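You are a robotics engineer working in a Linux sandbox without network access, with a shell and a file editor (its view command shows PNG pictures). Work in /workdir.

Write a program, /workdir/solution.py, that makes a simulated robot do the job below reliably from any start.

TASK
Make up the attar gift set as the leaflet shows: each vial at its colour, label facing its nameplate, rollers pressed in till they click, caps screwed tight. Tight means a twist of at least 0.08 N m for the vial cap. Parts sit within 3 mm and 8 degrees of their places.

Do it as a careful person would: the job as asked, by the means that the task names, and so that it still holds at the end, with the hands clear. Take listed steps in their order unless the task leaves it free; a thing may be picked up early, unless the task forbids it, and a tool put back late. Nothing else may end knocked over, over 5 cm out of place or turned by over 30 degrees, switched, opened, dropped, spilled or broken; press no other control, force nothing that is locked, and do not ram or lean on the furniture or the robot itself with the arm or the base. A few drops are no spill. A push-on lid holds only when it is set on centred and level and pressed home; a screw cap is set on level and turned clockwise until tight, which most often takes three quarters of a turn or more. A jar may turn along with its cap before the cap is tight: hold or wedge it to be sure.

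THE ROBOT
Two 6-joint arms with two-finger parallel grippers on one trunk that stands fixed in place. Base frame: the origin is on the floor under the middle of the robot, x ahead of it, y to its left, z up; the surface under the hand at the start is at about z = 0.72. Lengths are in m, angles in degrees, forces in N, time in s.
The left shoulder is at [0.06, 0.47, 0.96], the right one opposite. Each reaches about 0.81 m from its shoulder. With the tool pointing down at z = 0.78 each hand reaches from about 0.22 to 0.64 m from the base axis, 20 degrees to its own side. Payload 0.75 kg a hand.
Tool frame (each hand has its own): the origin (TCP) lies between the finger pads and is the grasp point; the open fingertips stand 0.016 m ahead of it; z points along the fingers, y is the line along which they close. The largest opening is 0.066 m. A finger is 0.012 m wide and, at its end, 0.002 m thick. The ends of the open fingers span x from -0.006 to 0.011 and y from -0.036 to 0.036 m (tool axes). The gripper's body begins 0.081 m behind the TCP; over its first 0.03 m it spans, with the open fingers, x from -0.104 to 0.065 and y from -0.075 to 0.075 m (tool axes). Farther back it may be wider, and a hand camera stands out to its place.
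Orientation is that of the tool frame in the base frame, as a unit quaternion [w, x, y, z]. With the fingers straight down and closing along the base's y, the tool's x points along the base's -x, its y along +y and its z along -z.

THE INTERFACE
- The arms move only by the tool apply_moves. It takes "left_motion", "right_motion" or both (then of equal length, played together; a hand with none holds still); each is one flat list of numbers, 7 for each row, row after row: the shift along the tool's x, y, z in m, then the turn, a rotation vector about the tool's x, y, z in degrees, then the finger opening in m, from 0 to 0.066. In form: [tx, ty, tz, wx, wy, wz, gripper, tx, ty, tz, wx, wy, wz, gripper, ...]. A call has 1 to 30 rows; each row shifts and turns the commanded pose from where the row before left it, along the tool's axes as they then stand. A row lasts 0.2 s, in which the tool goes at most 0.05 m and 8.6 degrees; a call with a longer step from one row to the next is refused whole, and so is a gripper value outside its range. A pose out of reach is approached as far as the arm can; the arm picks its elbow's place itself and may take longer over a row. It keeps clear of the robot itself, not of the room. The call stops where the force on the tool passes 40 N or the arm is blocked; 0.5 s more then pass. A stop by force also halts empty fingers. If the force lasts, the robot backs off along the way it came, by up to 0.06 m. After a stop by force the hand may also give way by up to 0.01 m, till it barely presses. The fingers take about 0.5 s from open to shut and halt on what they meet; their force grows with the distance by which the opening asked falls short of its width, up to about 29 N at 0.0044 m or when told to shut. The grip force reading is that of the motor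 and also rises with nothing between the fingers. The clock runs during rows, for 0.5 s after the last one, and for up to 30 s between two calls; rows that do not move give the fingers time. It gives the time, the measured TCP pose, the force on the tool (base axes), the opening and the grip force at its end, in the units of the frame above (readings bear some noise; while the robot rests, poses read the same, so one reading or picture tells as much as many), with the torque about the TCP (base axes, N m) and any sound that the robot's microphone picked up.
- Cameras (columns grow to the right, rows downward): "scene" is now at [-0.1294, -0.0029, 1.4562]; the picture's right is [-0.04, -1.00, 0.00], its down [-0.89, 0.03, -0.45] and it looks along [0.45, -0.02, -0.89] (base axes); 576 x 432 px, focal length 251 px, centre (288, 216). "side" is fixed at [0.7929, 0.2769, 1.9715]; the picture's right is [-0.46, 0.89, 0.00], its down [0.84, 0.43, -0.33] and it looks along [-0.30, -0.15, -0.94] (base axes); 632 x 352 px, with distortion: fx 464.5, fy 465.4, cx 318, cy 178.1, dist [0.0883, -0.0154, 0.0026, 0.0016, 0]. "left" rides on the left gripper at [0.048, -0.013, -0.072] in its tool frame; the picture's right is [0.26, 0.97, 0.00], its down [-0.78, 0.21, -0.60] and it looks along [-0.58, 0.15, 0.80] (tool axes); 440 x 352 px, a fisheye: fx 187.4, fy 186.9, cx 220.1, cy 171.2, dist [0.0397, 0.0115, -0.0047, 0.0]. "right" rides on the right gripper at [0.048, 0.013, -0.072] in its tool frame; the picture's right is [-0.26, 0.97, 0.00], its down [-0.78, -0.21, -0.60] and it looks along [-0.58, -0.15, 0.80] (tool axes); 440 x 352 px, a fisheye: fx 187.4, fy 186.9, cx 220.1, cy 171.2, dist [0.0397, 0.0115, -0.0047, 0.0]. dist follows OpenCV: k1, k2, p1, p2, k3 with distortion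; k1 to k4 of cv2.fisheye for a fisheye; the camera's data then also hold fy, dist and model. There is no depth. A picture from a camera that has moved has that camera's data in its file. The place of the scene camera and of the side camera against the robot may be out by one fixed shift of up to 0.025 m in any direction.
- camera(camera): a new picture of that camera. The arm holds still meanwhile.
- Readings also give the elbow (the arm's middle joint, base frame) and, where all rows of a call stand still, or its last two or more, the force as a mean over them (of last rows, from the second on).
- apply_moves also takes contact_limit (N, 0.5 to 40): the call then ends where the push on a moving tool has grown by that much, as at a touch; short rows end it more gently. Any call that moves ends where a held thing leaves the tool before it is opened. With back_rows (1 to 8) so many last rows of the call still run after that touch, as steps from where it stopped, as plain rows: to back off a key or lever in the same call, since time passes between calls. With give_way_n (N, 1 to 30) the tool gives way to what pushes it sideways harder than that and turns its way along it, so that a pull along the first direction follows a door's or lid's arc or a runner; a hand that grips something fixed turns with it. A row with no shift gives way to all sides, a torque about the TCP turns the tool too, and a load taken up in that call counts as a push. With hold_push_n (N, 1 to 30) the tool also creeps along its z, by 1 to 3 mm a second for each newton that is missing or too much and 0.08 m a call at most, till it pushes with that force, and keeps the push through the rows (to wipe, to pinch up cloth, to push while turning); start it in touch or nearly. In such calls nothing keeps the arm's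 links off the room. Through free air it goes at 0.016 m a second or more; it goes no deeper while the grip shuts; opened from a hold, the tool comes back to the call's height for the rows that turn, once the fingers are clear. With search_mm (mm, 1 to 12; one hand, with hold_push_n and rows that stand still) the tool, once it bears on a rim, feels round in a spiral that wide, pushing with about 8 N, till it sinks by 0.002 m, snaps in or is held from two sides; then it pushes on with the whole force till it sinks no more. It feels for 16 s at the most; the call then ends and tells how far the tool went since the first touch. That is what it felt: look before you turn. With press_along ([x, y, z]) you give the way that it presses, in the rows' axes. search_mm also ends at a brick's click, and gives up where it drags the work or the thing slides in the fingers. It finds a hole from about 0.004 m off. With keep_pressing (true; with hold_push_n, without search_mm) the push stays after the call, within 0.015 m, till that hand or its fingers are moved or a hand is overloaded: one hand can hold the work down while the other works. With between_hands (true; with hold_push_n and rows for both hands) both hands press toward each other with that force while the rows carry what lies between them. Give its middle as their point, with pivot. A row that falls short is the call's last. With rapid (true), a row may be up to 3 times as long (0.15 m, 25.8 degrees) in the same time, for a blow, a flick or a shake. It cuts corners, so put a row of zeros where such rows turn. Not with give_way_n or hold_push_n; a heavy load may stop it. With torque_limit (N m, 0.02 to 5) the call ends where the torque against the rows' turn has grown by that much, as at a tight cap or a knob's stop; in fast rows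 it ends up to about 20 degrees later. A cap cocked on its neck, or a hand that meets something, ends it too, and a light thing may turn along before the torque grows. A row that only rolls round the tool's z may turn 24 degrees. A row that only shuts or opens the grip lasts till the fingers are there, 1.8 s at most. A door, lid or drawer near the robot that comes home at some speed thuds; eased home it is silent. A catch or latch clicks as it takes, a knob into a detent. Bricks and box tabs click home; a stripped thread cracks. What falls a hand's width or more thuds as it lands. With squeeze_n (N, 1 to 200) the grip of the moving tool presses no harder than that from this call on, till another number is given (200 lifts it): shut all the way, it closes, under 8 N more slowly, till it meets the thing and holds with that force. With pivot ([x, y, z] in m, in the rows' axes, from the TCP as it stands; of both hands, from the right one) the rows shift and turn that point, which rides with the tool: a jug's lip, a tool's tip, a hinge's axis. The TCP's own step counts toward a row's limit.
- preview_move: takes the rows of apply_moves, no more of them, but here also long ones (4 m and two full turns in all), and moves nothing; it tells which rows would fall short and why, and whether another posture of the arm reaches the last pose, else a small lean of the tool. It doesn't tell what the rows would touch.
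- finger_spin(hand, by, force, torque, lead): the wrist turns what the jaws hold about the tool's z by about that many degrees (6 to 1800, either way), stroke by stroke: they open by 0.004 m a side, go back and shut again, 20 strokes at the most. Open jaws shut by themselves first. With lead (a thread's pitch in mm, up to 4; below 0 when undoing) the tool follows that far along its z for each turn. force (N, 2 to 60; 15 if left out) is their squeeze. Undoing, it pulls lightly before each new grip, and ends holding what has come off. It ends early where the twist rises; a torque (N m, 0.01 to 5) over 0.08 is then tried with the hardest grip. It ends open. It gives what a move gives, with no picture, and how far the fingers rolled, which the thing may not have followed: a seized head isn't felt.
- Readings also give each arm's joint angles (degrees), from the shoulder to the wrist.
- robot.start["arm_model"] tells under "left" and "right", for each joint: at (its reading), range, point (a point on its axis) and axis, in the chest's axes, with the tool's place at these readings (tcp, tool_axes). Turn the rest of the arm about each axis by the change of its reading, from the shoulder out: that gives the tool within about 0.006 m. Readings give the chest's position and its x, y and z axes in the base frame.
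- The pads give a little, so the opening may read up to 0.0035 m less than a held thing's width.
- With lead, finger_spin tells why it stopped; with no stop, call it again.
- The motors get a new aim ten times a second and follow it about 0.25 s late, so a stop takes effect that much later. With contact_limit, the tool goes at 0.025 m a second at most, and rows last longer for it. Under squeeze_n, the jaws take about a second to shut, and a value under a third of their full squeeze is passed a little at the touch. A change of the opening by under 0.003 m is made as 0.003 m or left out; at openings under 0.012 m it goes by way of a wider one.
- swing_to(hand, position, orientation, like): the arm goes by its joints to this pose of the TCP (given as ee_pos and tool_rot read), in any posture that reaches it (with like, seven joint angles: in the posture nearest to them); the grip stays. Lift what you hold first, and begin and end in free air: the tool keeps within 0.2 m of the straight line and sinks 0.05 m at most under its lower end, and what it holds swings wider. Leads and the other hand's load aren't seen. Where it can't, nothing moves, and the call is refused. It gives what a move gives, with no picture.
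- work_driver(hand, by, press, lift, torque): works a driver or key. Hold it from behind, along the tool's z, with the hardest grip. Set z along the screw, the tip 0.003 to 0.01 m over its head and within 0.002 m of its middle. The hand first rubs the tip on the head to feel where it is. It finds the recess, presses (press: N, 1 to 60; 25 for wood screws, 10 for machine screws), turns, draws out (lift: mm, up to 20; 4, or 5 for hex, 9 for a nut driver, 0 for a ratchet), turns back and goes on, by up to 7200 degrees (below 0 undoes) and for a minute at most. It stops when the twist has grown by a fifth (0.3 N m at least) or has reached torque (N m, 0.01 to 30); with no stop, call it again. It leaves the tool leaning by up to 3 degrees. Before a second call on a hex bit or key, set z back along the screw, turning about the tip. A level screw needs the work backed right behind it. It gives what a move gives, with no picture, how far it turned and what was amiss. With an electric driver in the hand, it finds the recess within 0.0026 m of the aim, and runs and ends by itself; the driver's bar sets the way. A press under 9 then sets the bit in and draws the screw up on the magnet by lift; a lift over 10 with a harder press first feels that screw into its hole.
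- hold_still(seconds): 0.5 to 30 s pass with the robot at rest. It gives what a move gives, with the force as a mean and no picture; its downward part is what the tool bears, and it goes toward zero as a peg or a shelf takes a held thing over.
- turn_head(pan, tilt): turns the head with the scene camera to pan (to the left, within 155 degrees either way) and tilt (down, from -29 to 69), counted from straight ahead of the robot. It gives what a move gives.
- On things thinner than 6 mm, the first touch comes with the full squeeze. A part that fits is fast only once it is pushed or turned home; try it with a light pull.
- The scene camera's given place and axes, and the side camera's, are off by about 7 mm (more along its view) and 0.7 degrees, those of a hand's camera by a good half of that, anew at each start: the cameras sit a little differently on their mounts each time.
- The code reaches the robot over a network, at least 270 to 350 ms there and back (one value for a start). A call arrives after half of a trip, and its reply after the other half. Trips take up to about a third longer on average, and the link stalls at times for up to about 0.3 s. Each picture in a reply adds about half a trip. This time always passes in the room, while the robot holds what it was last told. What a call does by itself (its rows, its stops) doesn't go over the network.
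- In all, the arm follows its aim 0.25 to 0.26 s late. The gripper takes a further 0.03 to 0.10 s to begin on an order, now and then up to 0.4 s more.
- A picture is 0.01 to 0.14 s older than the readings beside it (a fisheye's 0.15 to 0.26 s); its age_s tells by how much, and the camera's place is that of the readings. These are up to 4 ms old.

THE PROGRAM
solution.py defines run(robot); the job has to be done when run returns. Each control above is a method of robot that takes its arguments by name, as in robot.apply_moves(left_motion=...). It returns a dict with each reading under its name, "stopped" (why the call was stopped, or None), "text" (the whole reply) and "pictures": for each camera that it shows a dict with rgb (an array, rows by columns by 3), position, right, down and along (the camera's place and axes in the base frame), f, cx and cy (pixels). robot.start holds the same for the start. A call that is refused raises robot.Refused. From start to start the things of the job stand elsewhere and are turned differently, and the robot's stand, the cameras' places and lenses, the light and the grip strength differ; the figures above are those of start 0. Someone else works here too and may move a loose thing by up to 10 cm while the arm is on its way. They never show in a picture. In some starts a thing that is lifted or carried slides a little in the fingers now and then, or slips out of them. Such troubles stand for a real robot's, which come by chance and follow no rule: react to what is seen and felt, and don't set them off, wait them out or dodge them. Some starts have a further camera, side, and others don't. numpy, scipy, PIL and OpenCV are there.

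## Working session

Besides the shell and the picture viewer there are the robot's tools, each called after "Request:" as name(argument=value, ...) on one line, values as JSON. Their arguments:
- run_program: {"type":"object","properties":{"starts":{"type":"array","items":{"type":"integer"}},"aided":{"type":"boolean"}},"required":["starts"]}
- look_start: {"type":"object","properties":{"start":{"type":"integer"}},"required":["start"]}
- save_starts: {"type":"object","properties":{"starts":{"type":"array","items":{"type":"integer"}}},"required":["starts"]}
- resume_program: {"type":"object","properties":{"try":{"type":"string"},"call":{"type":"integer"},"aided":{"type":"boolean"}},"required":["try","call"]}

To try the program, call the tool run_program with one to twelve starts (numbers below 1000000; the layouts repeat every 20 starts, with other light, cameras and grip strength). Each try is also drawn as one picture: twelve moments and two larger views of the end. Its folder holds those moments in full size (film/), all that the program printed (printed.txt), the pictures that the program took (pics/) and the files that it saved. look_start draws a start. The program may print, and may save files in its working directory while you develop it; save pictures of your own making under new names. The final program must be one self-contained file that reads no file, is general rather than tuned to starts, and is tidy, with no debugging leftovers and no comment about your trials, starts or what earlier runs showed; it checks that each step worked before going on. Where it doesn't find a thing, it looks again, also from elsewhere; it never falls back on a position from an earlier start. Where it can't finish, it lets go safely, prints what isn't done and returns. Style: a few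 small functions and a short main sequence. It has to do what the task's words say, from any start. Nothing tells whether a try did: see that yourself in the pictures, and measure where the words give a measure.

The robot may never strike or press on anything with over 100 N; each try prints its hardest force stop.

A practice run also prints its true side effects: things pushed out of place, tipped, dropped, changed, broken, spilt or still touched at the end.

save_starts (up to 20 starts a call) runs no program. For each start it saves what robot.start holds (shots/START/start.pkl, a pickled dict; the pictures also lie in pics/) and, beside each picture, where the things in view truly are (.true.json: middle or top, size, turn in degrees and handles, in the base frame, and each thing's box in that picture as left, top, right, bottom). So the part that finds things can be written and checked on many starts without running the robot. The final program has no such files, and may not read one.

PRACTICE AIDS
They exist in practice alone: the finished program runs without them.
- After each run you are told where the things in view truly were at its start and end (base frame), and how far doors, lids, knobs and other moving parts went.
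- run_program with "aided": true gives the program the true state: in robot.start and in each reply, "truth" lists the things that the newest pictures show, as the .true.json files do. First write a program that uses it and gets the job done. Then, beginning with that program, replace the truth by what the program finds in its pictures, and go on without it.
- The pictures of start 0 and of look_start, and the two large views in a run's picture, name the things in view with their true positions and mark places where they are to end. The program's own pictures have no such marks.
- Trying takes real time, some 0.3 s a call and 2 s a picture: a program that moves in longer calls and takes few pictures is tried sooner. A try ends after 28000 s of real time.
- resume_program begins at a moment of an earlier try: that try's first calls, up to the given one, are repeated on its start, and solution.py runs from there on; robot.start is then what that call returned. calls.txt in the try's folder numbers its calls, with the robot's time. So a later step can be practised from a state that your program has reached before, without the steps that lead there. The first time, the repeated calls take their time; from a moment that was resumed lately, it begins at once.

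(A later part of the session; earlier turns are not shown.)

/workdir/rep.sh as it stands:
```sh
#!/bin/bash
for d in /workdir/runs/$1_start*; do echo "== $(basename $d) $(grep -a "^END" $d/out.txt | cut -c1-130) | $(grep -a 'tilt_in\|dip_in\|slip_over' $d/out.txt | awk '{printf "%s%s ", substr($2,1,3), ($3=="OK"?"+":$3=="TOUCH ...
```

Request:
run_program(starts=[1015,1001,1023,1063,1058,1097,1064,1046,1083,1011,1052,1033], aided=true)

```text
start 1015: the program ran to its end; ended at 1884 s after 925 calls; force stops 0; side effects: none; picture: runs/067_start1015/film.png
truly, at the start (base frame, m): attar gift stand middle [0.435, -0.016, 0.732], turned -107.0 degrees; rose attar vial middle [0.406, -0.178, 0.75], turned 78.0 degrees; jasmine attar vial middle [0.567, -0.165, 0.75], turned 180.0 degrees; khus attar vial middle [0.343, -0.15, 0.75], turned -39.0 degrees; roller plug middle [0.572, -0.038, 0.727], turned -50.0 degrees; vial cap middle [0.374, 0.176, 0.731], turned -53.0 degrees; roller plug middle [0.537, 0.164, 0.727], turned 57.0 degrees; vial cap middle [0.372, 0.346, 0.731], turned -3.0 degrees; roller plug middle [0.561, 0.089, 0.727], turned 19.0 degrees; vial cap middle [0.465, 0.327, 0.731], turned -81.0 degrees; new dial middle [0.54, -0.44, 0.727], turned -90.0 degrees; leaflet middle [0.743, 0.021, 0.853], turned -87.0 degrees
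truly, at the end (base frame, m): attar gift stand middle [0.352, -0.008, 0.732], turned -94.0 degrees; rose attar vial middle [0.356, 0.048, 0.758], turned -93.0 degrees; jasmine attar vial middle [0.352, -0.008, 0.758], turned -94.0 degrees; khus attar vial middle [0.349, -0.064, 0.758], turned -96.0 degrees; vial cap middle [0.352, -0.008, 0.791], turned -78.0 degrees; vial cap middle [0.349, -0.064, 0.791], turned 148.0 degrees; vial cap middle [0.356, 0.048, 0.791], turned -165.0 degrees; new dial middle [0.54, -0.44, 0.727], turned -90.0 degrees; knurled dome nut middle [0.47, -0.69, 0.784], turned -90.0 degrees; minute hand middle [0.489, -0.69, 0.774], turned -90.0 degrees; hour hand middle [0.482, -0.69, 0.765], turned -90.0 degrees; knurled ring nut middle [0.47, -0.69, 0.757], turned -90.0 degrees; stained dial middle [0.47, -0.69, 0.757], turned -90.0 degrees; onyx clock case middle [0.464, -0.69, 0.752], turned -90.0 degrees
91, 791, 791, 791]
[5, 5, 5] troubles 1

start 1001: the program ran to its end; ended at 1820 s after 829 calls; force stops 0; side effects: none; picture: runs/067_start1001/film.png
truly, at the start (base frame, m): attar gift stand middle [0.475, 0.044, 0.732], turned -45.0 degrees; rose attar vial middle [0.51, -0.096, 0.75], turned -142.0 degrees; jasmine attar vial middle [0.462, -0.224, 0.75], turned -19.0 degrees; khus attar vial middle [0.478, -0.174, 0.75], turned 129.0 degrees; roller plug middle [0.6, 0.071, 0.727], turned -115.0 degrees; vial cap middle [0.272, 0.041, 0.731], turned 58.0 degrees; roller plug middle [0.572, 0.205, 0.727], turned -78.0 degrees; vial cap middle [0.306, 0.203, 0.731], turned 168.0 degrees; roller plug middle [0.372, 0.171, 0.727], turned 130.0 degrees; vial cap middle [0.368, 0.337, 0.731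], turned 107.0 degrees
truly, at the end (base frame, m): attar gift stand middle [0.336, -0.044, 0.732], turned -4.0 degrees; rose attar vial middle [0.28, -0.041, 0.758], turned -4.0 degrees; jasmine attar vial middle [0.336, -0.044, 0.758], turned -5.0 degrees; khus attar vial middle [0.393, -0.047, 0.758], turned -3.0 degrees; vial cap middle [0.393, -0.047, 0.792], turned -90.0 degrees; vial cap middle [0.336, -0.044, 0.791], turned -126.0 degrees; vial cap middle [0.28, -0.041, 0.791], turned -124.0 degrees; new dial middle [0.49, -0.49, 0.727], turned -90.0 degrees; knurled dome nut middle [0.42, -0.74, 0.784], turned -90.0 degrees; minute hand middle [0.439, -0.74, 0.774], turned -90.0 degrees; hour hand middle [0.432, -0.74, 0.765], turned -90.0 degrees; knurled ring nut middle [0.42, -0.74, 0.757], turned -90.0 degrees; stained dial middle [0.42, -0.74, 0.757], turned -90.0 degrees; onyx clock case middle [0.414, -0.74, 0.752], turned -90.0 degrees
91, 791, 791, 792]
[5, 5, 5] troubles 0

start 1023: the program ran to its end; ended at 1824 s after 898 calls; force stops 0; side effects: none; picture: runs/067_start1023/film.png
truly, at the start (base frame, m): attar gift stand middle [0.47, 0.029, 0.732], turned 16.0 degrees; rose attar vial middle [0.435, -0.089, 0.75], turned -83.0 degrees; jasmine attar vial middle [0.495, -0.102, 0.75], turned 66.0 degrees; khus attar vial middle [0.416, -0.166, 0.75], turned -28.0 degrees; roller plug middle [0.455, 0.365, 0.727], turned -12.0 degrees; vial cap middle [0.326, 0.075, 0.731], turned -139.0 degrees; roller plug middle [0.467, 0.265, 0.727], turned 133.0 degrees; vial cap middle [0.4, 0.196, 0.731], turned 109.0 degrees; roller plug middle [0.348, 0.274, 0.727], turned 137.0 degrees; vial cap middle [0.327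, 0.204, 0.731], turned 90.0 degrees
truly, at the end (base frame, m): attar gift stand middle [0.352, -0.05, 0.732], turned 32.0 degrees; rose attar vial middle [0.305, -0.08, 0.758], turned 31.0 degrees; jasmine attar vial middle [0.352, -0.05, 0.758], turned 30.0 degrees; khus attar vial middle [0.4, -0.02, 0.758], turned 31.0 degrees; vial cap middle [0.305, -0.08, 0.791], turned -120.0 degrees; vial cap middle [0.352, -0.05, 0.791], turned -79.0 degrees; vial cap middle [0.4, -0.02, 0.791], turned -120.0 degrees; new dial middle [0.49, -0.49, 0.727], turned -90.0 degrees; knurled dome nut middle [0.42, -0.74, 0.784], turned -90.0 degrees; minute hand middle [0.439, -0.74, 0.774], turned -90.0 degrees; hour hand middle [0.432, -0.74, 0.765], turned -90.0 degrees; knurled ring nut middle [0.42, -0.74, 0.757], turned -90.0 degrees; stained dial middle [0.42, -0.74, 0.757], turned -90.0 degrees; onyx clock case middle [0.414, -0.74, 0.752], turned -90.0 degrees
91, 791, 791, 791]
[5, 5, 5] troubles 1

start 1063: the program ran to its end; ended at 1641 s after 808 calls; force stops 0; side effects: none; picture: runs/067_start1063/film.png
truly, at the start (base frame, m): attar gift stand middle [0.47, 0.029, 0.732], turned 16.0 degrees; rose attar vial middle [0.435, -0.089, 0.75], turned -83.0 degrees; jasmine attar vial middle [0.495, -0.102, 0.75], turned 66.0 degrees; khus attar vial middle [0.416, -0.166, 0.75], turned -28.0 degrees; roller plug middle [0.455, 0.365, 0.727], turned -12.0 degrees; vial cap middle [0.326, 0.075, 0.731], turned -139.0 degrees; roller plug middle [0.467, 0.265, 0.727], turned 133.0 degrees; vial cap middle [0.4, 0.196, 0.731], turned 109.0 degrees; roller plug middle [0.348, 0.274, 0.727], turned 137.0 degrees; vial cap middle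 [0.327, 0.204, 0.731], turned 90.0 degrees; leaflet middle [0.773, -0.061, 0.853], turned -85.0 degrees
truly, at the end (base frame, m): attar gift stand middle [0.344, -0.053, 0.732], turned 31.0 degrees; rose attar vial middle [0.297, -0.081, 0.758], turned 31.0 degrees; jasmine attar vial middle [0.344, -0.053, 0.758], turned 31.0 degrees; khus attar vial middle [0.392, -0.023, 0.758], turned 32.0 degrees; vial cap middle [0.297, -0.081, 0.791], turned -121.0 degrees; vial cap middle [0.392, -0.023, 0.791], turned -118.0 degrees; vial cap middle [0.344, -0.053, 0.791], turned -119.0 degrees; new dial middle [0.49, -0.49, 0.727], turned -90.0 degrees; knurled dome nut middle [0.42, -0.74, 0.784], turned -90.0 degrees; minute hand middle [0.439, -0.74, 0.774], turned -90.0 degrees; hour hand middle [0.432, -0.74, 0.765], turned -90.0 degrees; knurled ring nut middle [0.42, -0.74, 0.757], turned -90.0 degrees; stained dial middle [0.42, -0.74, 0.757], turned -90.0 degrees; onyx clock case middle [0.414, -0.74, 0.752], turned -90.0 degrees
58, 791, 791, 791]
[5, 5, 5] troubles 0

start 1058: the program ran to its end; ended at 2093 s after 982 calls; force stops 0; side effects: none; picture: runs/067_start1058/film.png
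truly, at the start (base frame, m): attar gift stand middle [0.518, 0.026, 0.732], turned -17.0 degrees; rose attar vial middle [0.377, -0.265, 0.75], turned 137.0 degrees; jasmine attar vial middle [0.512, -0.179, 0.75], turned -121.0 degrees; khus attar vial middle [0.434, -0.071, 0.75], turned -127.0 degrees; roller plug middle [0.392, 0.2, 0.727], turned 152.0 degrees; vial cap middle [0.344, 0.171, 0.731], turned 100.0 degrees; roller plug middle [0.386, 0.141, 0.727], turned 53.0 degrees; vial cap middle [0.618, 0.17, 0.731], turned 144.0 degrees; roller plug middle [0.352, 0.222, 0.727], turned -127.0 degrees; vial cap middle [0.4, 0.349, 0.731], turned 62.0 degrees
truly, at the end (base frame, m): attar gift stand middle [0.356, -0.042, 0.732], turned 69.0 degrees; rose attar vial middle [0.336, -0.094, 0.758], turned 67.0 degrees; jasmine attar vial middle [0.356, -0.042, 0.758], turned 68.0 degrees; khus attar vial middle [0.376, 0.01, 0.758], turned 66.0 degrees; vial cap middle [0.336, -0.094, 0.791], turned 161.0 degrees; vial cap middle [0.376, 0.01, 0.791], turned -160.0 degrees; vial cap middle [0.356, -0.042, 0.791], turned 151.0 degrees; new dial middle [0.54, -0.49, 0.727], turned -90.0 degrees; knurled dome nut middle [0.47, -0.74, 0.784], turned -90.0 degrees; minute hand middle [0.489, -0.74, 0.774], turned -90.0 degrees; hour hand middle [0.482, -0.74, 0.765], turned -90.0 degrees; knurled ring nut middle [0.47, -0.74, 0.757], turned -90.0 degrees; stained dial middle [0.47, -0.74, 0.757], turned -90.0 degrees; onyx clock case middle [0.464, -0.74, 0.752], turned -90.0 degrees
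91, 791, 791, 791]
[5, 5, 5] troubles 1

start 1097: the program ran to its end; ended at 5904 s after 2709 calls; force stops 1, the hardest at 40 N; side effects: none; picture: runs/067_start1097/film.png
truly, at the start (base frame, m): attar gift stand middle [0.47, -0.026, 0.732], turned -1.0 degrees; rose attar vial middle [0.562, -0.288, 0.75], turned 98.0 degrees; jasmine attar vial middle [0.601, -0.16, 0.75], turned -107.0 degrees; khus attar vial middle [0.308, -0.116, 0.75], turned 76.0 degrees; roller plug middle [0.462, 0.28, 0.727], turned 106.0 degrees; vial cap middle [0.491, 0.154, 0.731], turned 74.0 degrees; roller plug middle [0.502, 0.304, 0.727], turned 64.0 degrees; vial cap middle [0.357, 0.257, 0.731], turned 111.0 degrees; roller plug middle [0.335, 0.303, 0.727], turned 19.0 degrees; vial cap middle [0.411, 0.192, 0.731], turned 72.0 degrees
truly, at the end (base frame, m): attar gift stand middle [0.37, -0.032, 0.732], turned -102.0 degrees; rose attar vial middle [0.381, 0.023, 0.758], turned -101.0 degrees; jasmine attar vial middle [0.37, -0.032, 0.758], turned -105.0 degrees; khus attar vial middle [0.359, -0.087, 0.758], turned -102.0 degrees; roller plug middle [0.37, -0.032, 0.791], turned 7.0 degrees; vial cap middle [0.491, 0.154, 0.731], turned 74.0 degrees; roller plug middle [0.51, 0.346, 0.727], turned -123.0 degrees; vial cap middle [0.357, 0.257, 0.731], turned 111.0 degrees; roller plug middle [0.381, 0.023, 0.791], turned -11.0 degrees; vial cap middle [0.411, 0.192, 0.731], turned 72.0 degrees; new dial middle [0.54, -0.49, 0.727], turned -90.0 degrees; knurled dome nut middle [0.47, -0.74, 0.784], turned -90.0 degrees; minute hand middle [0.489, -0.74, 0.774], turned -90.0 degrees; hour hand middle [0.482, -0.74, 0.765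], turned -90.0 degrees; knurled ring nut middle [0.47, -0.74, 0.757], turned -90.0 degrees; stained dial middle [0.47, -0.74, 0.757], turned -90.0 degrees
8, 758, 791, 791]
[3, 3, 1] troubles 25

start 1064: the program ran to its end; ended at 1954 s after 911 calls; force stops 0; side effects: none; picture: runs/067_start1064/film.png
truly, at the start (base frame, m): attar gift stand middle [0.418, 0.071, 0.732], turned 106.0 degrees; rose attar vial middle [0.495, -0.154, 0.75], turned -127.0 degrees; jasmine attar vial middle [0.521, -0.227, 0.75], turned -134.0 degrees; khus attar vial middle [0.426, -0.205, 0.75], turned -69.0 degrees; roller plug middle [0.613, 0.187, 0.727], turned 75.0 degrees; vial cap middle [0.56, 0.116, 0.731], turned -116.0 degrees; roller plug middle [0.579, 0.233, 0.727], turned 65.0 degrees; vial cap middle [0.288, 0.205, 0.731], turned -103.0 degrees; roller plug middle [0.266, 0.145, 0.727], turned 78.0 degrees; vial cap middle [0.379, 0.225, 0.731], turned -125.0 degrees; leaflet middle [0.756, 0.051, 0.853], turned -93.0 degrees
truly, at the end (base frame, m): attar gift stand middle [0.338, -0.035, 0.732], turned 105.0 degrees; rose attar vial middle [0.354, -0.089, 0.758], turned 106.0 degrees; jasmine attar vial middle [0.338, -0.035, 0.758], turned 103.0 degrees; khus attar vial middle [0.324, 0.019, 0.758], turned 107.0 degrees; vial cap middle [0.354, -0.089, 0.791], turned 165.0 degrees; vial cap middle [0.338, -0.035, 0.791], turned -76.0 degrees; vial cap middle [0.324, 0.019, 0.792], turned -142.0 degrees; new dial middle [0.49, -0.49, 0.727], turned -90.0 degrees; knurled dome nut middle [0.42, -0.74, 0.784], turned -90.0 degrees; minute hand middle [0.44, -0.74, 0.774], turned -90.0 degrees; hour hand middle [0.432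, -0.74, 0.765], turned -90.0 degrees; knurled ring nut middle [0.42, -0.74, 0.757], turned -90.0 degrees; stained dial middle [0.42, -0.74, 0.757], turned -90.0 degrees; onyx clock case middle [0.414, -0.74, 0.752], turned -90.0 degrees
91, 791, 791, 792]
[5, 5, 5] troubles 1

start 1046: the program ran to its end; ended at 1768 s after 868 calls; force stops 0; side effects: none; picture: runs/067_start1046/film.png
truly, at the start (base frame, m): attar gift stand middle [0.504, -0.091, 0.732], turned -27.0 degrees; rose attar vial middle [0.519, -0.312, 0.75], turned -47.0 degrees; jasmine attar vial middle [0.589, -0.197, 0.75], turned 29.0 degrees; khus attar vial middle [0.305, -0.122, 0.75], turned -130.0 degrees; roller plug middle [0.336, 0.087, 0.727], turned -84.0 degrees; vial cap middle [0.341, 0.142, 0.731], turned -57.0 degrees; roller plug middle [0.385, 0.208, 0.727], turned -104.0 degrees; vial cap middle [0.415, 0.153, 0.731], turned 71.0 degrees; vial cap middle [0.422, 0.278, 0.731], turned 176.0 degrees; leaflet middle [0.749, -0.07, 0.853], turned -99.0 degrees; new dial middle [0.49, -0.49, 0.727], turned -90.0 degrees
truly, at the end (base frame, m): attar gift stand middle [0.35, -0.023, 0.732], turned -25.0 degrees; rose attar vial middle [0.299, 0.0, 0.758], turned -26.0 degrees; jasmine attar vial middle [0.35, -0.023, 0.758], turned -27.0 degrees; khus attar vial middle [0.401, -0.047, 0.758], turned -27.0 degrees; vial cap middle [0.35, -0.023, 0.791], turned -172.0 degrees; vial cap middle [0.401, -0.047, 0.792], turned -117.0 degrees; vial cap middle [0.299, 0.0, 0.791], turned -133.0 degrees; new dial middle [0.49, -0.49, 0.727], turned -90.0 degrees; knurled dome nut middle [0.42, -0.74, 0.784], turned -90.0 degrees; minute hand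 middle [0.439, -0.74, 0.774], turned -90.0 degrees; hour hand middle [0.432, -0.74, 0.765], turned -90.0 degrees; knurled ring nut middle [0.42, -0.74, 0.757], turned -90.0 degrees; stained dial middle [0.42, -0.74, 0.757], turned -90.0 degrees; onyx clock case middle [0.414, -0.74, 0.752], turned -90.0 degrees
58, 791, 791, 792]
[5, 5, 5] troubles 2

start 1083: the program ran to its end; ended at 2095 s after 973 calls; force stops 0; side effects: none; picture: runs/067_start1083/film.png
truly, at the start (base frame, m): attar gift stand middle [0.47, 0.029, 0.732], turned 16.0 degrees; rose attar vial middle [0.435, -0.089, 0.75], turned -83.0 degrees; jasmine attar vial middle [0.495, -0.102, 0.75], turned 66.0 degrees; khus attar vial middle [0.416, -0.166, 0.75], turned -28.0 degrees; roller plug middle [0.455, 0.365, 0.727], turned -12.0 degrees; vial cap middle [0.326, 0.075, 0.731], turned -139.0 degrees; roller plug middle [0.467, 0.265, 0.727], turned 133.0 degrees; vial cap middle [0.4, 0.196, 0.731], turned 109.0 degrees; roller plug middle [0.348, 0.274, 0.727], turned 137.0 degrees; vial cap middle [0.327, 0.204, 0.731], turned 90.0 degrees; leaflet middle [0.773, -0.061, 0.853], turned -85.0 degrees
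truly, at the end (base frame, m): attar gift stand middle [0.354, -0.053, 0.732], turned 44.0 degrees; rose attar vial middle [0.314, -0.092, 0.758], turned 44.0 degrees; jasmine attar vial middle [0.354, -0.053, 0.758], turned 45.0 degrees; khus attar vial middle [0.394, -0.014, 0.758], turned 45.0 degrees; vial cap middle [0.314, -0.092, 0.791], turned -102.0 degrees; vial cap middle [0.354, -0.053, 0.791], turned -135.0 degrees; vial cap middle [0.394, -0.014, 0.791], turned -126.0 degrees; new dial middle [0.49, -0.49, 0.727], turned -90.0 degrees; knurled dome nut middle [0.42, -0.74, 0.784], turned -90.0 degrees; minute hand middle [0.439, -0.74, 0.774], turned -90.0 degrees; hour hand middle [0.432, -0.74, 0.765], turned -90.0 degrees; knurled ring nut middle [0.42, -0.74, 0.757], turned -90.0 degrees; stained dial middle [0.42, -0.74, 0.757], turned -90.0 degrees; onyx clock case middle [0.414, -0.74, 0.752], turned -90.0 degrees
91, 791, 791, 791]
[5, 5, 5] troubles 2

start 1011: the program ran to its end; ended at 1762 s after 869 calls; force stops 0; side effects: none; picture: runs/067_start1011/film.png
truly, at the start (base frame, m): attar gift stand middle [0.459, 0.023, 0.732], turned 139.0 degrees; rose attar vial middle [0.354, -0.336, 0.75], turned 138.0 degrees; jasmine attar vial middle [0.524, -0.311, 0.75], turned 30.0 degrees; khus attar vial middle [0.403, -0.157, 0.75], turned -52.0 degrees; roller plug middle [0.31, 0.184, 0.727], turned -55.0 degrees; vial cap middle [0.278, 0.105, 0.731], turned -17.0 degrees; roller plug middle [0.312, 0.299, 0.727], turned 95.0 degrees; vial cap middle [0.329, 0.105, 0.731], turned 104.0 degrees; roller plug middle [0.377, 0.211, 0.727], turned -24.0 degrees; vial cap middle [0.326, 0.253, 0.731],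 turned 179.0 degrees; leaflet middle [0.795, 0.102, 0.853], turned -89.0 degrees
truly, at the end (base frame, m): attar gift stand middle [0.346, -0.013, 0.732], turned 153.0 degrees; rose attar vial middle [0.396, -0.039, 0.758], turned 151.0 degrees; jasmine attar vial middle [0.346, -0.013, 0.758], turned 152.0 degrees; khus attar vial middle [0.297, 0.013, 0.758], turned 151.0 degrees; vial cap middle [0.396, -0.039, 0.791], turned -104.0 degrees; vial cap middle [0.346, -0.013, 0.791], turned -124.0 degrees; vial cap middle [0.297, 0.013, 0.792], turned -130.0 degrees; new dial middle [0.49, -0.49, 0.727], turned -90.0 degrees; knurled dome nut middle [0.42, -0.74, 0.784], turned -90.0 degrees; minute hand middle [0.439, -0.74, 0.774], turned -90.0 degrees; hour hand middle [0.432, -0.74, 0.765], turned -90.0 degrees; knurled ring nut middle [0.42, -0.74, 0.757], turned -90.0 degrees; stained dial middle [0.42, -0.74, 0.757], turned -90.0 degrees; onyx clock case middle [0.414, -0.74, 0.752], turned -90.0 degrees
58, 791, 791, 792]
[5, 5, 5] troubles 0

start 1052: the program ran to its end; ended at 1838 s after 886 calls; force stops 0; side effects: none; picture: runs/067_start1052/film.png
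truly, at the start (base frame, m): attar gift stand middle [0.503, 0.042, 0.732], turned 12.0 degrees; rose attar vial middle [0.454, -0.263, 0.75], turned -41.0 degrees; jasmine attar vial middle [0.496, -0.193, 0.75], turned 43.0 degrees; khus attar vial middle [0.49, -0.141, 0.75], turned 99.0 degrees; roller plug middle [0.267, 0.223, 0.727], turned 15.0 degrees; vial cap middle [0.308, 0.089, 0.731], turned 110.0 degrees; roller plug middle [0.361, -0.073, 0.727], turned -90.0 degrees; vial cap middle [0.328, 0.177, 0.731], turned -16.0 degrees; roller plug middle [0.487, 0.346, 0.727], turned 135.0 degrees; vial cap middle [0.342, 0.301, 0.731], turned 118.0 degrees
truly, at the end (base frame, m): attar gift stand middle [0.337, 0.004, 0.732], turned 42.0 degrees; rose attar vial middle [0.295, -0.033, 0.758], turned 40.0 degrees; jasmine attar vial middle [0.337, 0.004, 0.758], turned 40.0 degrees; khus attar vial middle [0.378, 0.042, 0.758], turned 41.0 degrees; vial cap middle [0.295, -0.033, 0.791], turned -95.0 degrees; vial cap middle [0.337, 0.004, 0.791], turned 176.0 degrees; vial cap middle [0.378, 0.042, 0.791], turned -139.0 degrees; new dial middle [0.49, -0.49, 0.727], turned -90.0 degrees; knurled dome nut middle [0.42, -0.74, 0.784], turned -90.0 degrees; minute hand middle [0.439, -0.74, 0.774], turned -90.0 degrees; hour hand middle [0.432, -0.74, 0.765], turned -90.0 degrees; knurled ring nut middle [0.42, -0.74, 0.757], turned -90.0 degrees; stained dial middle [0.42, -0.74, 0.757], turned -90.0 degrees; onyx clock case middle [0.414, -0.74, 0.752], turned -90.0 degrees
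91, 791, 791, 791]
[5, 5, 5] troubles 0

start 1033: the program ran to its end; ended at 1877 s after 936 calls; force stops 0; side effects: none; picture: runs/067_start1033/film.png
truly, at the start (base frame, m): attar gift stand middle [0.413, -0.001, 0.732], turned -167.0 degrees; rose attar vial middle [0.359, -0.269, 0.75], turned 7.0 degrees; jasmine attar vial middle [0.545, -0.209, 0.75], turned 0.0 degrees; khus attar vial middle [0.35, -0.098, 0.75], turned -162.0 degrees; roller plug middle [0.433, 0.116, 0.727], turned 94.0 degrees; vial cap middle [0.383, 0.106, 0.731], turned -161.0 degrees; roller plug middle [0.321, 0.169, 0.727], turned 69.0 degrees; vial cap middle [0.275, 0.068, 0.731], turned -84.0 degrees; roller plug middle [0.392, 0.365, 0.727], turned 28.0 degrees; vial cap middle [0.325, 0.275, 0.731], turned 131.0 degrees
truly, at the end (base frame, m): attar gift stand middle [0.394, -0.042, 0.732], turned 118.0 degrees; rose attar vial middle [0.42, -0.091, 0.758], turned 117.0 degrees; jasmine attar vial middle [0.394, -0.042, 0.758], turned 120.0 degrees; khus attar vial middle [0.368, 0.008, 0.758], turned 117.0 degrees; roller plug middle [0.368, 0.008, 0.791], turned 79.0 degrees; vial cap middle [0.394, -0.042, 0.791], turned -60.0 degrees; roller plug middle [0.394, -0.042, 0.791], turned 64.0 degrees; vial cap middle [0.42, -0.091, 0.791], turned -17.0 degrees; vial cap middle [0.368, 0.008, 0.792], turned -126.0 degrees; new dial middle [0.49, -0.49, 0.727], turned -90.0 degrees; knurled dome nut middle [0.42, -0.74, 0.784], turned -90.0 degrees; minute hand middle [0.439, -0.74, 0.774], turned -90.0 degrees; hour hand middle [0.432, -0.74, 0.765], turned -90.0 degrees; knurled ring nut middle [0.42, -0.74, 0.757], turned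 -90.0 degrees; stained dial middle [0.42, -0.74, 0.757], turned -90.0 degrees; onyx clock case middle [0.414, -0.74, 0.752], turned -90.0 degrees
91, 791, 791, 792]
[5, 5, 5] troubles 1
```

```bash
cd /workdir; ./rep.sh 067 | cut -c1-230
```

```text
== 067_start1001 END [5, 5, 5] troubles 0 yaws [0, -1, 1] z [758, 758, 758, 791, 791, 791, 791, 791, 792] | ros+ jas+ khu+ rol. rol+ rol. rol- rol+ rol. rol+ cap+ cap+ cap+ | turns 150 149 150 150 149 149 14 8 150 149 150 149 150 
== 067_start1011 END [5, 5, 5] troubles 0 yaws [-2, -1, -2] z [758, 758, 758, 791, 791, 792] | ros+ jas+ khu+ rol. rol+ rol. rol+ rol. rol+ cap+ cap+ cap+ | turns 150 150 150 149 150 149 10 4 150 149 150 150 149 149 8 3 150 150 14
== 067_start1015 END [5, 5, 5] troubles 1 yaws [1, 0, -2] z [758, 758, 758, 791, 791, 791, 791, 791, 791] | ros+ jas+ khu+ rol. rol+ rol. rol+ rol. rol+ cap+ cap+ cap+ | turns 149 149 149 150 149 149 22 4 149 150 149 150 150 149 1
TROUBLE n211 the roller is not where it was seen
== 067_start1023 END [5, 5, 5] troubles 1 yaws [-1, -2, -1] z [758, 758, 758, 791, 791, 791, 791, 791, 791] | ros+ jas+ khu+ rol. rol+ rol. rol+ rol. rol+ cap- cap+ cap+ cap+ | turns 150 150 150 150 150 145 7 149 149 150 149 150 1
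TROUBLE n221 the roller is not where it was seen
== 067_start1033 END [5, 5, 5] troubles 1 yaws [-1, 2, -1] z [758, 758, 758, 791, 791, 791, 791, 792] | ros+ jas+ khu+ rol. rol+ rol. rol+ rol. rol+ cap+ cap+ cap+ | turns 149 150 150 150 150 149 9 5 150 150 150 150 150 143 3 149 
TROUBLE n726 the cap is not where it was seen
== 067_start1046 END [5, 5, 5] troubles 2 yaws [-1, -2, -2] z [758, 758, 758, 791, 791, 792] | ros+ jas- jas+ khu+ rol. rol. rol+ rol. rol+ rol. rol+ cap+ cap+ cap+ | turns 150 150 150 150 150 146 16 22 150 150 149 150 149 137 18 
TROUBLE n277 the roller has shifted in the fingers
TROUBLE n476 the cap is not where it was seen
== 067_start1052 END [5, 5, 5] troubles 0 yaws [-2, -2, -1] z [758, 758, 758, 791, 791, 791, 791] | ros+ jas+ khu+ rol. rol+ rol. rol+ rol. rol+ cap+ cap+ cap+ | turns 150 150 150 150 150 148 11 7 150 149 150 150 150 149 8 7 150 1
== 067_start1058 END [5, 5, 5] troubles 1 yaws [-2, -1, -3] z [758, 758, 758, 791, 791, 791, 791, 791, 791] | ros+ jas+ khu+ rol. rol+ rol. rol+ rol. rol- rol- rol- rol- rol- rol- rol+ cap+ cap+ cap+ | turns 150 150 150 150 150 14
TROUBLE n480 the cap has been moved
== 067_start1063 END [5, 5, 5] troubles 0 yaws [0, 0, 1] z [758, 758, 758, 791, 791, 791] | ros+ jas+ khu+ rol. rol+ rol. rol+ rol. rol+ cap+ cap+ cap+ | turns 150 149 150 150 150 149 8 3 149 149 150 150 150 146 6 150 150 149 149 
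== 067_start1064 END [5, 5, 5] troubles 1 yaws [1, -2, 2] z [758, 758, 758, 791, 791, 791, 791, 791, 792] | ros+ jas+ khu+ rol. rol+ rol. rol+ rol. rol. rol+ cap+ cap+ cap+ | turns 150 150 149 149 150 149 5 4 149 149 149 149 149 1
SWEEP roller [0.27 0.15 0.73] shift [ 40.12 -29.84   0.  ] left z [-0.38 -0.52 -0.77]
TROUBLE n416 the roller has shifted in the fingers
== 067_start1083 END [5, 5, 5] troubles 2 yaws [0, 1, 1] z [758, 758, 758, 791, 791, 791, 791, 791, 791] | jas+ khu+ ros+ rol. rol+ rol. rol+ rol. rol- rol+ cap+ cap+ cap+ | turns 149 150 149 150 149 146 4 6 149 150 149 150 150 14
TROUBLE n116 the hand was stopped or lost what it held
TROUBLE n240 the hand was stopped or lost what it held
SWEEP roller [0.46 0.26 0.73] shift [-24.48  -5.09   0.  ] left z [-0. -0. -1.]
== 067_start1097 END [3, 3, 1] troubles 25 yaws [1, -3, 0] z [758, 758, 758, 791, 791] | ros+ jas+ khu+ rol. rol+ rol. rol+ | turns 
TROUBLE n361 the roller is not where it was seen
SWEEP roller [0.57 0.37 0.73] shift [-54.13  58.9    0.  ] left z [ 0.1   0.33 -0.94]
TROUBLE n460 the roller is not where it was seen
SWEEP roller [0.53 0.39 0.73] shift [-17.14  18.2    0.  ] left z [-0.25 -0.23 -0.94]
SWEEP roller [0.52 0.4  0.73] shift [-3.17 24.8   0.  ] left z [-0.34 -0.04 -0.94]
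SWEEP roller [0.52 0.42 0.73] shift [ -4.65 -24.56   0.  ] left z [-0.34  0.06 -0.94]
SWEEP roller [0.51 0.4  0.73] shift [ -4.65 -24.56   0.  ] left z [-0.34  0.06 -0.94]
SWEEP roller [0.5  0.38 0.73] shift [ -4.65 -24.56   0.  ] left z [-0.34  0.06 -0.94]
SWEEP roller [0.5  0.36 0.73] shift [ -4.65 -24.56   0.  ] left z [-0.34  0.06 -0.94]
SWEEP roller [0.5  0.34 0.73] shift [ -4.65 -24.56   0.  ] left z [-0.34  0.06 -0.94]
TROUBLE n590 the roller could not be grasped the right way
TROUBLE n622 no roller clicks into the khus vial
SWEEP roller [0.5  0.32 0.73] shift [ 4.58 24.58  0.  ] left z [-0.34  0.06 -0.94]
SWEEP roller [0.5  0.34 0.73] shift [ -4.58 -24.58   0.  ] left z [-0.34  0.06 -0.94]
SWEEP roller [0.5  0.32 0.73] shift [ 4.58 24.58  0.  ] left z [-0.26  0.22 -0.94]
SWEEP roller [0.52 0.34 0.73] shift [-10.74  22.57   0.  ] left z [-0.31 -0.15 -0.94]
SWEEP roller [0.5  0.36 0.73] shift [ -4.58 -24.58   0.  ] left z [-0.34  0.06 -0.94]
SWEEP roller [0.5  0.35 0.73] shift [ 4.58 24.58  0.  ] left z [-0.26  0.22 -0.94]
SWEEP roller [0.51 0.36 0.73] shift [-3.24 24.79  0.  ] left z [-0.32  0.13 -0.94]
TROUBLE n744 the roller could not be grasped the right way
SWEEP roller [0.52 0.38 0.73] shift [-3.28 24.78  0.  ] left z [-0.34 -0.04 -0.94]
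SWEEP roller [0.51 0.4  0.73] shift [ -4.54 -24.58   0.  ] left z [-0.34  0.06 -0.94]
SWEEP roller [0.48 0.37 0.73] shift [ -4.54 -24.58   0.  ] left z [-0.34  0.06 -0.94]
SWEEP roller [0.48 0.35 0.73] shift [ -4.54 -24.58   0.  ] left z [-0.34  0.06 -0.94]
SWEEP roller [0.47 0.34 0.73] shift [ -4.54 -24.58   0.  ] left z [-0.34  0.06 -0.94]
SWEEP roller [0.47 0.32 0.73] shift [ -4.54 -24.58   0.  ] left z [-0.34  0.06 -0.94]
SWEEP roller [0.47 0.3  0.73] shift [ -4.54 -24.58   0.  ] left z [-0.34  0.06 -0.94]
TROUBLE n874 the roller could not be grasped the right way
TROUBLE n907 no roller clicks into the khus vial
SWEEP roller [0.46 0.29 0.73] shift [ -4.57 -24.58   0.  ] left z [-0.34  0.06 -0.94]
SWEEP roller [0.46 0.27 0.73] shift [ -4.57 -24.58   0.  ] left z [-0.34  0.06 -0.94]
SWEEP roller [0.46 0.25 0.73] shift [11.94 21.96  0.  ] left z [-0.18  0.29 -0.94]
SWEEP roller [0.47 0.27 0.73] shift [11.94 21.96  0.  ] left z [-0.18  0.29 -0.94]
SWEEP roller [0.48 0.28 0.73] shift [ 4.57 24.58  0.  ] left z [-0.26  0.22 -0.94]
SWEEP roller [0.48 0.29 0.73] shift [ 4.57 24.58  0.  ] left z [-0.26  0.22 -0.94]
SWEEP roller [0.49 0.3  0.73] shift [-3.25 24.79  0.  ] left z [-0.34 -0.04 -0.94]
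TROUBLE n1025 the roller could not be grasped the right way
SWEEP roller [0.49 0.32 0.73] shift [ -4.61 -24.57   0.  ] left z [-0.34  0.06 -0.94]
SWEEP roller [0.48 0.3  0.73] shift [ 4.61 24.57  0.  ] left z [-0.26  0.22 -0.94]
SWEEP roller [0.49 0.31 0.73] shift [ 4.61 24.57  0.  ] left z [-0.26  0.22 -0.94]
SWEEP roller [0.5  0.33 0.73] shift [-3.2  24.79  0.  ] left z [-0.32  0.13 -0.94]
SWEEP roller [0.51 0.34 0.73] shift [-3.2  24.79  0.  ] left z [-0.32  0.13 -0.94]
SWEEP roller [0.51 0.36 0.73] shift [-3.2  24.79  0.  ] left z [-0.32  0.13 -0.94]
SWEEP roller [0.51 0.37 0.73] shift [-3.2  24.79  0.  ] left z [-0.32  0.13 -0.94]
TROUBLE n1148 the roller could not be grasped the right way
TROUBLE n1231 no roller clicks into the khus vial
SWEEP roller [0.52 0.39 0.73] shift [-3.24 24.79  0.  ] left z [-0.32  0.13 -0.94]
SWEEP roller [0.53 0.41 0.73] shift [-17.19  18.15   0.  ] left z [-0.25 -0.24 -0.94]
SWEEP roller [0.52 0.43 0.73] shift [ -4.58 -24.58   0.  ] left z [-0.34  0.06 -0.94]
SWEEP roller [0.51 0.41 0.73] shift [ -4.58 -24.58   0.  ] left z [-0.34  0.06 -0.94]
SWEEP roller [0.5  0.38 0.73] shift [ -4.58 -24.58   0.  ] left z [-0.34  0.06 -0.94]
SWEEP roller [0.49 0.36 0.73] shift [ -4.58 -24.58   0.  ] left z [-0.34  0.06 -0.94]
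SWEEP roller [0.49 0.34 0.73] shift [ -4.58 -24.58   0.  ] left z [-0.34  0.06 -0.94]
TROUBLE n1361 the roller could not be grasped the right way
SWEEP roller [0.48 0.33 0.73] shift [ -4.55 -24.58   0.  ] left z [-0.34  0.06 -0.94]
SWEEP roller [0.48 0.31 0.73] shift [ -4.55 -24.58   0.  ] left z [-0.34  0.06 -0.94]
SWEEP roller [0.47 0.3  0.73] shift [ -4.55 -24.58   0.  ] left z [-0.34  0.06 -0.94]
SWEEP roller [0.45 0.27 0.73] shift [ -4.55 -24.58   0.  ] left z [-0.34  0.06 -0.94]
SWEEP roller [0.44 0.25 0.73] shift [22.56 10.77  0.  ] left z [-0.  0. -1.]
SWEEP roller [0.46 0.25 0.73] shift [11.92 21.97  0.  ] left z [-0.18  0.29 -0.94]
SWEEP roller [0.48 0.27 0.73] shift [-3.27 24.79  0.  ] left z [-0.34 -0.04 -0.94]
TROUBLE n1485 the roller could not be grasped the right way
TROUBLE n1517 no roller clicks into the khus vial
SWEEP roller [0.47 0.29 0.73] shift [ -4.58 -24.58   0.  ] left z [-0.34  0.06 -0.94]
SWEEP roller [0.47 0.27 0.73] shift [11.95 21.96  0.  ] left z [-0.18  0.29 -0.94]
SWEEP roller [0.48 0.28 0.73] shift [ 4.58 24.58  0.  ] left z [-0.26  0.22 -0.94]
SWEEP roller [0.49 0.3  0.73] shift [ 4.58 24.58  0.  ] left z [-0.26  0.22 -0.94]
SWEEP roller [0.5  0.32 0.73] shift [-3.24 24.79  0.  ] left z [-0.32  0.13 -0.94]
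SWEEP roller [0.5  0.33 0.73] shift [-3.24 24.79  0.  ] left z [-0.32  0.13 -0.94]
SWEEP roller [0.51 0.35 0.73] shift [-3.24 24.79  0.  ] left z [-0.34 -0.04 -0.94]
TROUBLE n1633 the roller could not be grasped the right way
SWEEP roller [0.51 0.37 0.73] shift [-3.2  24.79  0.  ] left z [-0.32  0.13 -0.94]
SWEEP roller [0.51 0.39 0.73] shift [-3.2  24.79  0.  ] left z [-0.32  0.13 -0.94]
SWEEP roller [0.52 0.4  0.73] shift [-3.2  24.79  0.  ] left z [-0.32  0.13 -0.94]
SWEEP roller [0.52 0.42 0.73] shift [-3.2  24.79  0.  ] left z [-0.32  0.13 -0.94]
SWEEP roller [0.53 0.45 0.73] shift [-17.16  18.18   0.  ] left z [-0.25 -0.23 -0.94]
SWEEP roller [0.51 0.46 0.73] shift [ -4.62 -24.57   0.  ] left z [-0.34  0.06 -0.94]
SWEEP roller [0.51 0.44 0.73] shift [ -4.62 -24.57   0.  ] left z [-0.34  0.06 -0.94]
TROUBLE n1754 the roller could not be grasped the right way
TROUBLE n1786 no roller clicks into the khus vial
SWEEP roller [0.5  0.42 0.73] shift [ -4.58 -24.58   0.  ] left z [-0.34  0.06 -0.94]
SWEEP roller [0.5  0.4  0.73] shift [ -4.58 -24.58   0.  ] left z [-0.34  0.06 -0.94]
SWEEP roller [0.49 0.38 0.73] shift [ -4.58 -24.58   0.  ] left z [-0.34  0.06 -0.94]
SWEEP roller [0.49 0.36 0.73] shift [ -4.58 -24.58   0.  ] left z [-0.34  0.06 -0.94]
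SWEEP roller [0.47 0.32 0.73] shift [ -4.58 -24.58   0.  ] left z [-0.34  0.06 -0.94]
SWEEP roller [0.46 0.31 0.73] shift [ -4.58 -24.58   0.  ] left z [-0.34  0.06 -0.94]
SWEEP roller [0.46 0.29 0.73] shift [ -4.58 -24.58   0.  ] left z [-0.34  0.06 -0.94]
TROUBLE n1921 the roller could not be grasped the right way
SWEEP roller [0.46 0.27 0.73] shift [ -4.56 -24.58   0.  ] left z [-0.34  0.06 -0.94]
SWEEP roller [0.45 0.25 0.73] shift [18.14 17.21  0.  ] left z [-0.24  0.25 -0.94]
SWEEP roller [0.46 0.26 0.73] shift [11.93 21.97  0.  ] left z [-0.3   0.16 -0.94]
SWEEP roller [0.47 0.28 0.73] shift [ -4.56 -24.58   0.  ] left z [-0.34  0.06 -0.94]
SWEEP roller [0.46 0.25 0.73] shift [11.93 21.97  0.  ] left z [-0.3   0.16 -0.94]
SWEEP roller [0.47 0.26 0.73] shift [11.93 21.97  0.  ] left z [-0.3   0.16 -0.94]
SWEEP roller [0.48 0.28 0.73] shift [11.93 21.97  0.  ] left z [-0.3   0.16 -0.94]
TROUBLE n2054 the roller could not be grasped the right way
TROUBLE n2189 no roller clicks into the khus vial
SWEEP roller [0.48 0.3  0.73] shift [11.99 21.94  0.  ] left z [-0.3   0.16 -0.94]
SWEEP roller [0.49 0.32 0.73] shift [ 4.62 24.57  0.  ] left z [-0.26  0.22 -0.94]
SWEEP roller [0.5  0.33 0.73] shift [ 4.62 24.57  0.  ] left z [-0.26  0.22 -0.94]
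SWEEP roller [0.51 0.35 0.73] shift [-3.2  24.79  0.  ] left z [-0.32  0.13 -0.94]
SWEEP roller [0.51 0.37 0.73] shift [-3.2  24.79  0.  ] left z [-0.32  0.13 -0.94]
SWEEP roller [0.52 0.39 0.73] shift [-10.7   22.59   0.  ] left z [-0.31 -0.15 -0.94]
SWEEP roller [0.51 0.4  0.73] shift [ -4.62 -24.57   0.  ] left z [-0.34  0.06 -0.94]
TROUBLE n2330 the roller could not be grasped the right way
SWEEP roller [0.49 0.38 0.73] shift [ -4.55 -24.58   0.  ] left z [-0.34  0.06 -0.94]
SWEEP roller [0.49 0.36 0.73] shift [ -4.55 -24.58   0.  ] left z [-0.34  0.06 -0.94]
TROUBLE n2387 the roller is not where it was seen
TROUBLE n2419 no roller clicks into the khus vial
SWEEP roller [0.47 0.3  0.73] shift [ -4.54 -24.58   0.  ] left z [-0.34  0.06 -0.94]
SWEEP roller [0.46 0.28 0.73] shift [ -4.54 -24.58   0.  ] left z [-0.34  0.06 -0.94]
SWEEP roller [0.46 0.26 0.73] shift [ -4.54 -24.58   0.  ] left z [-0.34  0.06 -0.94]
SWEEP roller [0.45 0.24 0.73] shift [11.91 21.98  0.  ] left z [-0.3   0.16 -0.94]
SWEEP roller [0.46 0.26 0.73] shift [11.91 21.98  0.  ] left z [-0.3   0.16 -0.94]
SWEEP roller [0.47 0.28 0.73] shift [ -4.54 -24.58   0.  ] left z [-0.34  0.06 -0.94]
SWEEP roller [0.46 0.26 0.73] shift [11.91 21.98  0.  ] left z [-0.3   0.16 -0.94]
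TROUBLE n2545 the roller could not be grasped the right way
SWEEP roller [0.48 0.3  0.73] shift [ -4.59 -24.58   0.  ] left z [-0.34  0.06 -0.94]
SWEEP roller [0.47 0.28 0.73] shift [11.96 21.95  0.  ] left z [-0.3   0.16 -0.94]
SWEEP roller [0.48 0.3  0.73] shift [ -4.59 -24.58   0.  ] left z [-0.34  0.06 -0.94]
SWEEP roller [0.48 0.28 0.73] shift [11.96 21.95  0.  ] left z [-0.3   0.16 -0.94]
SWEEP roller [0.48 0.3  0.73] shift [ 4.59 24.58  0.  ] left z [-0.26  0.22 -0.94]
SWEEP roller [0.49 0.32 0.73] shift [ 4.59 24.58  0.  ] left z [-0.26  0.22 -0.94]
SWEEP roller [0.5  0.33 0.73] shift [ 4.59 24.58  0.  ] left z [-0.26  0.22 -0.94]
TROUBLE n2673 the roller could not be grasped the right way
TROUBLE n2705 no roller clicks into the khus vial
```

```bash
cd /workdir && grep -a "PLAN\|inspected\|^survey\|stand n\|room\|force" runs/067_start1097/out.txt | grep -a -v "^ fit" | sed 's/  */ /g' | head -32 | cut -c1-200; sed -n 1,200p harness.py | grep -n "ck_\|CHECKPOINT" ; ls runs/067_start1097 | head -30
```

```text
 fit(0.98 365 moved 0.9) stand n48 est [469.98 -24.24 732. ] tilt 0 yaw -0 true-est [ 0.02 -1.76 0. ] tilt 0 yaw -1.0
survey ['cap 1.78 [0.49 0.16]', 'cap 1.74 [0.41 0.19]', 'cap 1.74 [0.35 0.26]', 'roller 1.60 [0.33 0.3 ]', 'roller 1.52 [0.46 0.28]', 'roller 1.52 [0.5 0.31]', 'khus 1.50 [ 0.31 -0.11]', 'jasmine 1.34
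PLAN stand right final pitch 8 cost 2.1 [ 0.47 -0.02 0.74] [ 0.39 -0.03 0.74] cam z -0.14 -0.14
 fit(0.95 443 moved 0.7) stand n111 est [470.15 -23.59 732. ] tilt 0 yaw -1 true-est [-0.15 -2.41 0. ] tilt 0 yaw -1.0
 fit(0.88 483 moved 0.2) stand n113 est [470.01 -23.72 732. ] tilt 0 yaw -1 true-est [-0.01 -2.28 0. ] tilt 0 yaw -1.0
 fit(0.97 463 moved 2.2) stand n138 est [386.88 -28.92 732. ] tilt 0 yaw -45 true-est [-0.88 -2.08 0. ] tilt 0 yaw -46.0
 inspected(5, True) rose n148 est [ 562.26 -285.79 750.55] tilt 0 yaw 99 true-est [-0.26 -2.21 -0.55] tilt 0 yaw 98.0
PLAN rose right final pitch 0 cost 0.1 [ 0.56 -0.29 0.72] [0.35 0.01 0.74] cam z 0.00 -0.00
 fit(0.90 195 moved 0.1) stand n157 est [386.84 -28.86 732. ] tilt 0 yaw -45 true-est [-0.84 -2.14 0. ] tilt 0 yaw -46.0
 inspected(4, True) jasmine n179 est [ 601.25 -157.65 751.08] tilt 0 yaw -106 true-est [-0.25 -2.35 -1.08] tilt 0 yaw -107.0
PLAN jasmine right final pitch 20 cost 1.1 [ 0.6 -0.16 0.72] [ 0.39 -0.03 0.74] cam z 0.34 0.34
 fit(0.96 263 moved 1.0) stand n189 est [386.91 -27.86 732. ] tilt 0 yaw -45 true-est [ 0.09 -3.14 0. ] tilt 0 yaw -46.0
 inspected(3, True) khus n211 est [ 307.42 -113.17 750.01] tilt 0 yaw 76 true-est [ 0.58 -2.83 -0.01] tilt 0 yaw 76.0
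PLAN khus right final pitch 0 cost 0.0 [ 0.31 -0.11 0.72] [ 0.43 -0.07 0.74] cam z -0.00 -0.00
 fit(0.94 199 moved 4.8) stand n223 est [386.95 -32.67 732. ] tilt 0 yaw -46 true-est [ 0.05 -2.33 0. ] tilt 0 yaw -46.0
 inspected(3, True) roller n252 est [331.21 303.53 726.78] tilt 90 yaw -161 true-est [ 3.79 -0.53 0.22] tilt 90 yaw 19.0
PLAN roller left final pitch 65 cost 1.9 [0.34 0.31 0.73] [0.35 0.01 0.78] cam z -0.42 0.91
 fit(0.96 114 moved 7.6) stand n263 est [388.71 -40.04 732. ] tilt 0 yaw -46 true-est [-0.71 1.04 0. ] tilt 0 yaw -47.0
 fit(0.99 108 moved 1.2) stand n273 est [389.7 -39.31 732. ] tilt 0 yaw -45 true-est [-1.7 0.31 0. ] tilt 0 yaw -47.0
 fit(0.93 133 moved 1.9) stand n289 est [387.92 -38.75 732. ] tilt 0 yaw -46 true-est [ 0.08 -0.25 0. ] tilt 0 yaw -47.0
 inspected(3, True) roller n305 est [459.52 281.22 727.01] tilt 90 yaw -72 true-est [ 2.48 -1.22 -0.01] tilt 90 yaw 106.0
PLAN roller left final pitch 65 cost 0.8 [0.46 0.29 0.73] [ 0.39 -0.04 0.78] cam z -0.42 0.91
 fit(0.99 104 moved 0.8) stand n314 est [388.13 -39.55 732. ] tilt 0 yaw -46 true-est [-0.13 0.55 0. ] tilt 0 yaw -47.0
 fit(1.00 82 moved 1.4) stand n326 est [389.53 -39.54 732. ] tilt 0 yaw -46 true-est [-1.53 0.54 0. ] tilt 0 yaw -47.0
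 fit(0.89 237 moved 2.8) stand n341 est [387.99 -37.26 732. ] tilt 0 yaw -46 true-est [ 0.01 -1.74 0. ] tilt 0 yaw -47.0
 fit(0.97 308 moved 1.0) stand n366 est [388.56 -38.57 732. ] tilt 0 yaw -46 true-est [-0.56 -0.43 0. ] tilt 0 yaw -47.0
survey ['cap 1.84 [0.41 0.19]', 'cap 1.70 [0.49 0.16]', 'cap 1.67 [0.35 0.26]', 'roller 1.56 [0.57 0.37]', 'roller 0.93 [0.29 0.01]']
PLAN stand right final pitch 0 cost 1.9 [ 0.39 -0.04 0.74] [ 0.37 -0.03 0.74] cam z 0.00 0.00
 fit(0.98 247 moved 0.6) stand n419 est [388.12 -38.15 732. ] tilt 0 yaw -46 true-est [-0.12 -0.85 0. ] tilt 0 yaw -47.0
 fit(1.00 275 moved 1.2) stand n422 est [388.57 -37. 732. ] tilt 0 yaw -46 true-est [-0.57 -2. 0. ] tilt 0 yaw -47.0
 fit(0.97 202 moved 0.8) stand n436 est [370.09 -29.2 732. ] tilt 0 yaw -101 true-est [-0.09 -2.8 0. ] tilt 0 yaw -102.0
 inspected(3, True) roller n443 est [569.19 368.37 727.12] tilt 90 yaw -114 true-est [ 2.81 -3.37 -0.12] tilt 90 yaw -26.0
77:def ck_name(r): return 'ck_%s.pkl' % '_'.join('%.4f' % v for v in np.r_[r['t'], r['left_ee_pos'], r['right_ee_pos']])
85:                 {v.name: b for v, b in bench.stage.items()}, extra), open(ck_name(robot.last), 'wb'))
86:    print('CHECKPOINT', tag, 'call', robot.n + extra.get('n0', 0), 't', robot.last['t'])
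90:    r = bench.arms[0].robot.start; key = lambda n: np.array([float(v) for v in n.split('ck_')[1][:-4].split('_')])
92:    gap, name = min((np.linalg.norm((key(n) - key(ck_name(r))) * [1e-4, 1, 1, 1, 1, 1, 1]), n) for n in glob.glob('/workdir/cal/ck_*'))
133:    if sys._getframe(1).f_code.co_name == 'pick_up': print('   again %.2f' % r.score, (r.pose - a[3] @ a[2])[:3, 3] * 1e3)
cal_0.3611_0.2958_0.9786_0.3452_-0.0684_0.9718.pkl
calls.txt
ck_357.3000_0.4027_0.4696_0.9786_0.3520_0.0111_0.8176.pkl
ck_418.6000_0.4026_0.4696_0.9786_0.3877_-0.0401_0.8059.pkl
ck_485.2000_0.4026_0.4696_0.9786_0.4302_-0.0812_0.8143.pkl
ck_592.0000_0.3497_0.0068_0.8296_0.3990_-0.4761_0.9786.pkl
ck_611.2000_0.3484_-0.0058_0.8605_0.3989_-0.4760_0.9786.pkl
ck_704.5000_0.3872_-0.0339_0.8368_0.3988_-0.4760_0.9785.pkl
ck_733.2000_0.4012_0.4717_0.9832_0.3909_-0.0416_0.8625.pkl
film
film.png
log.pkl
out.txt
pics
printed.txt
solution.py
```

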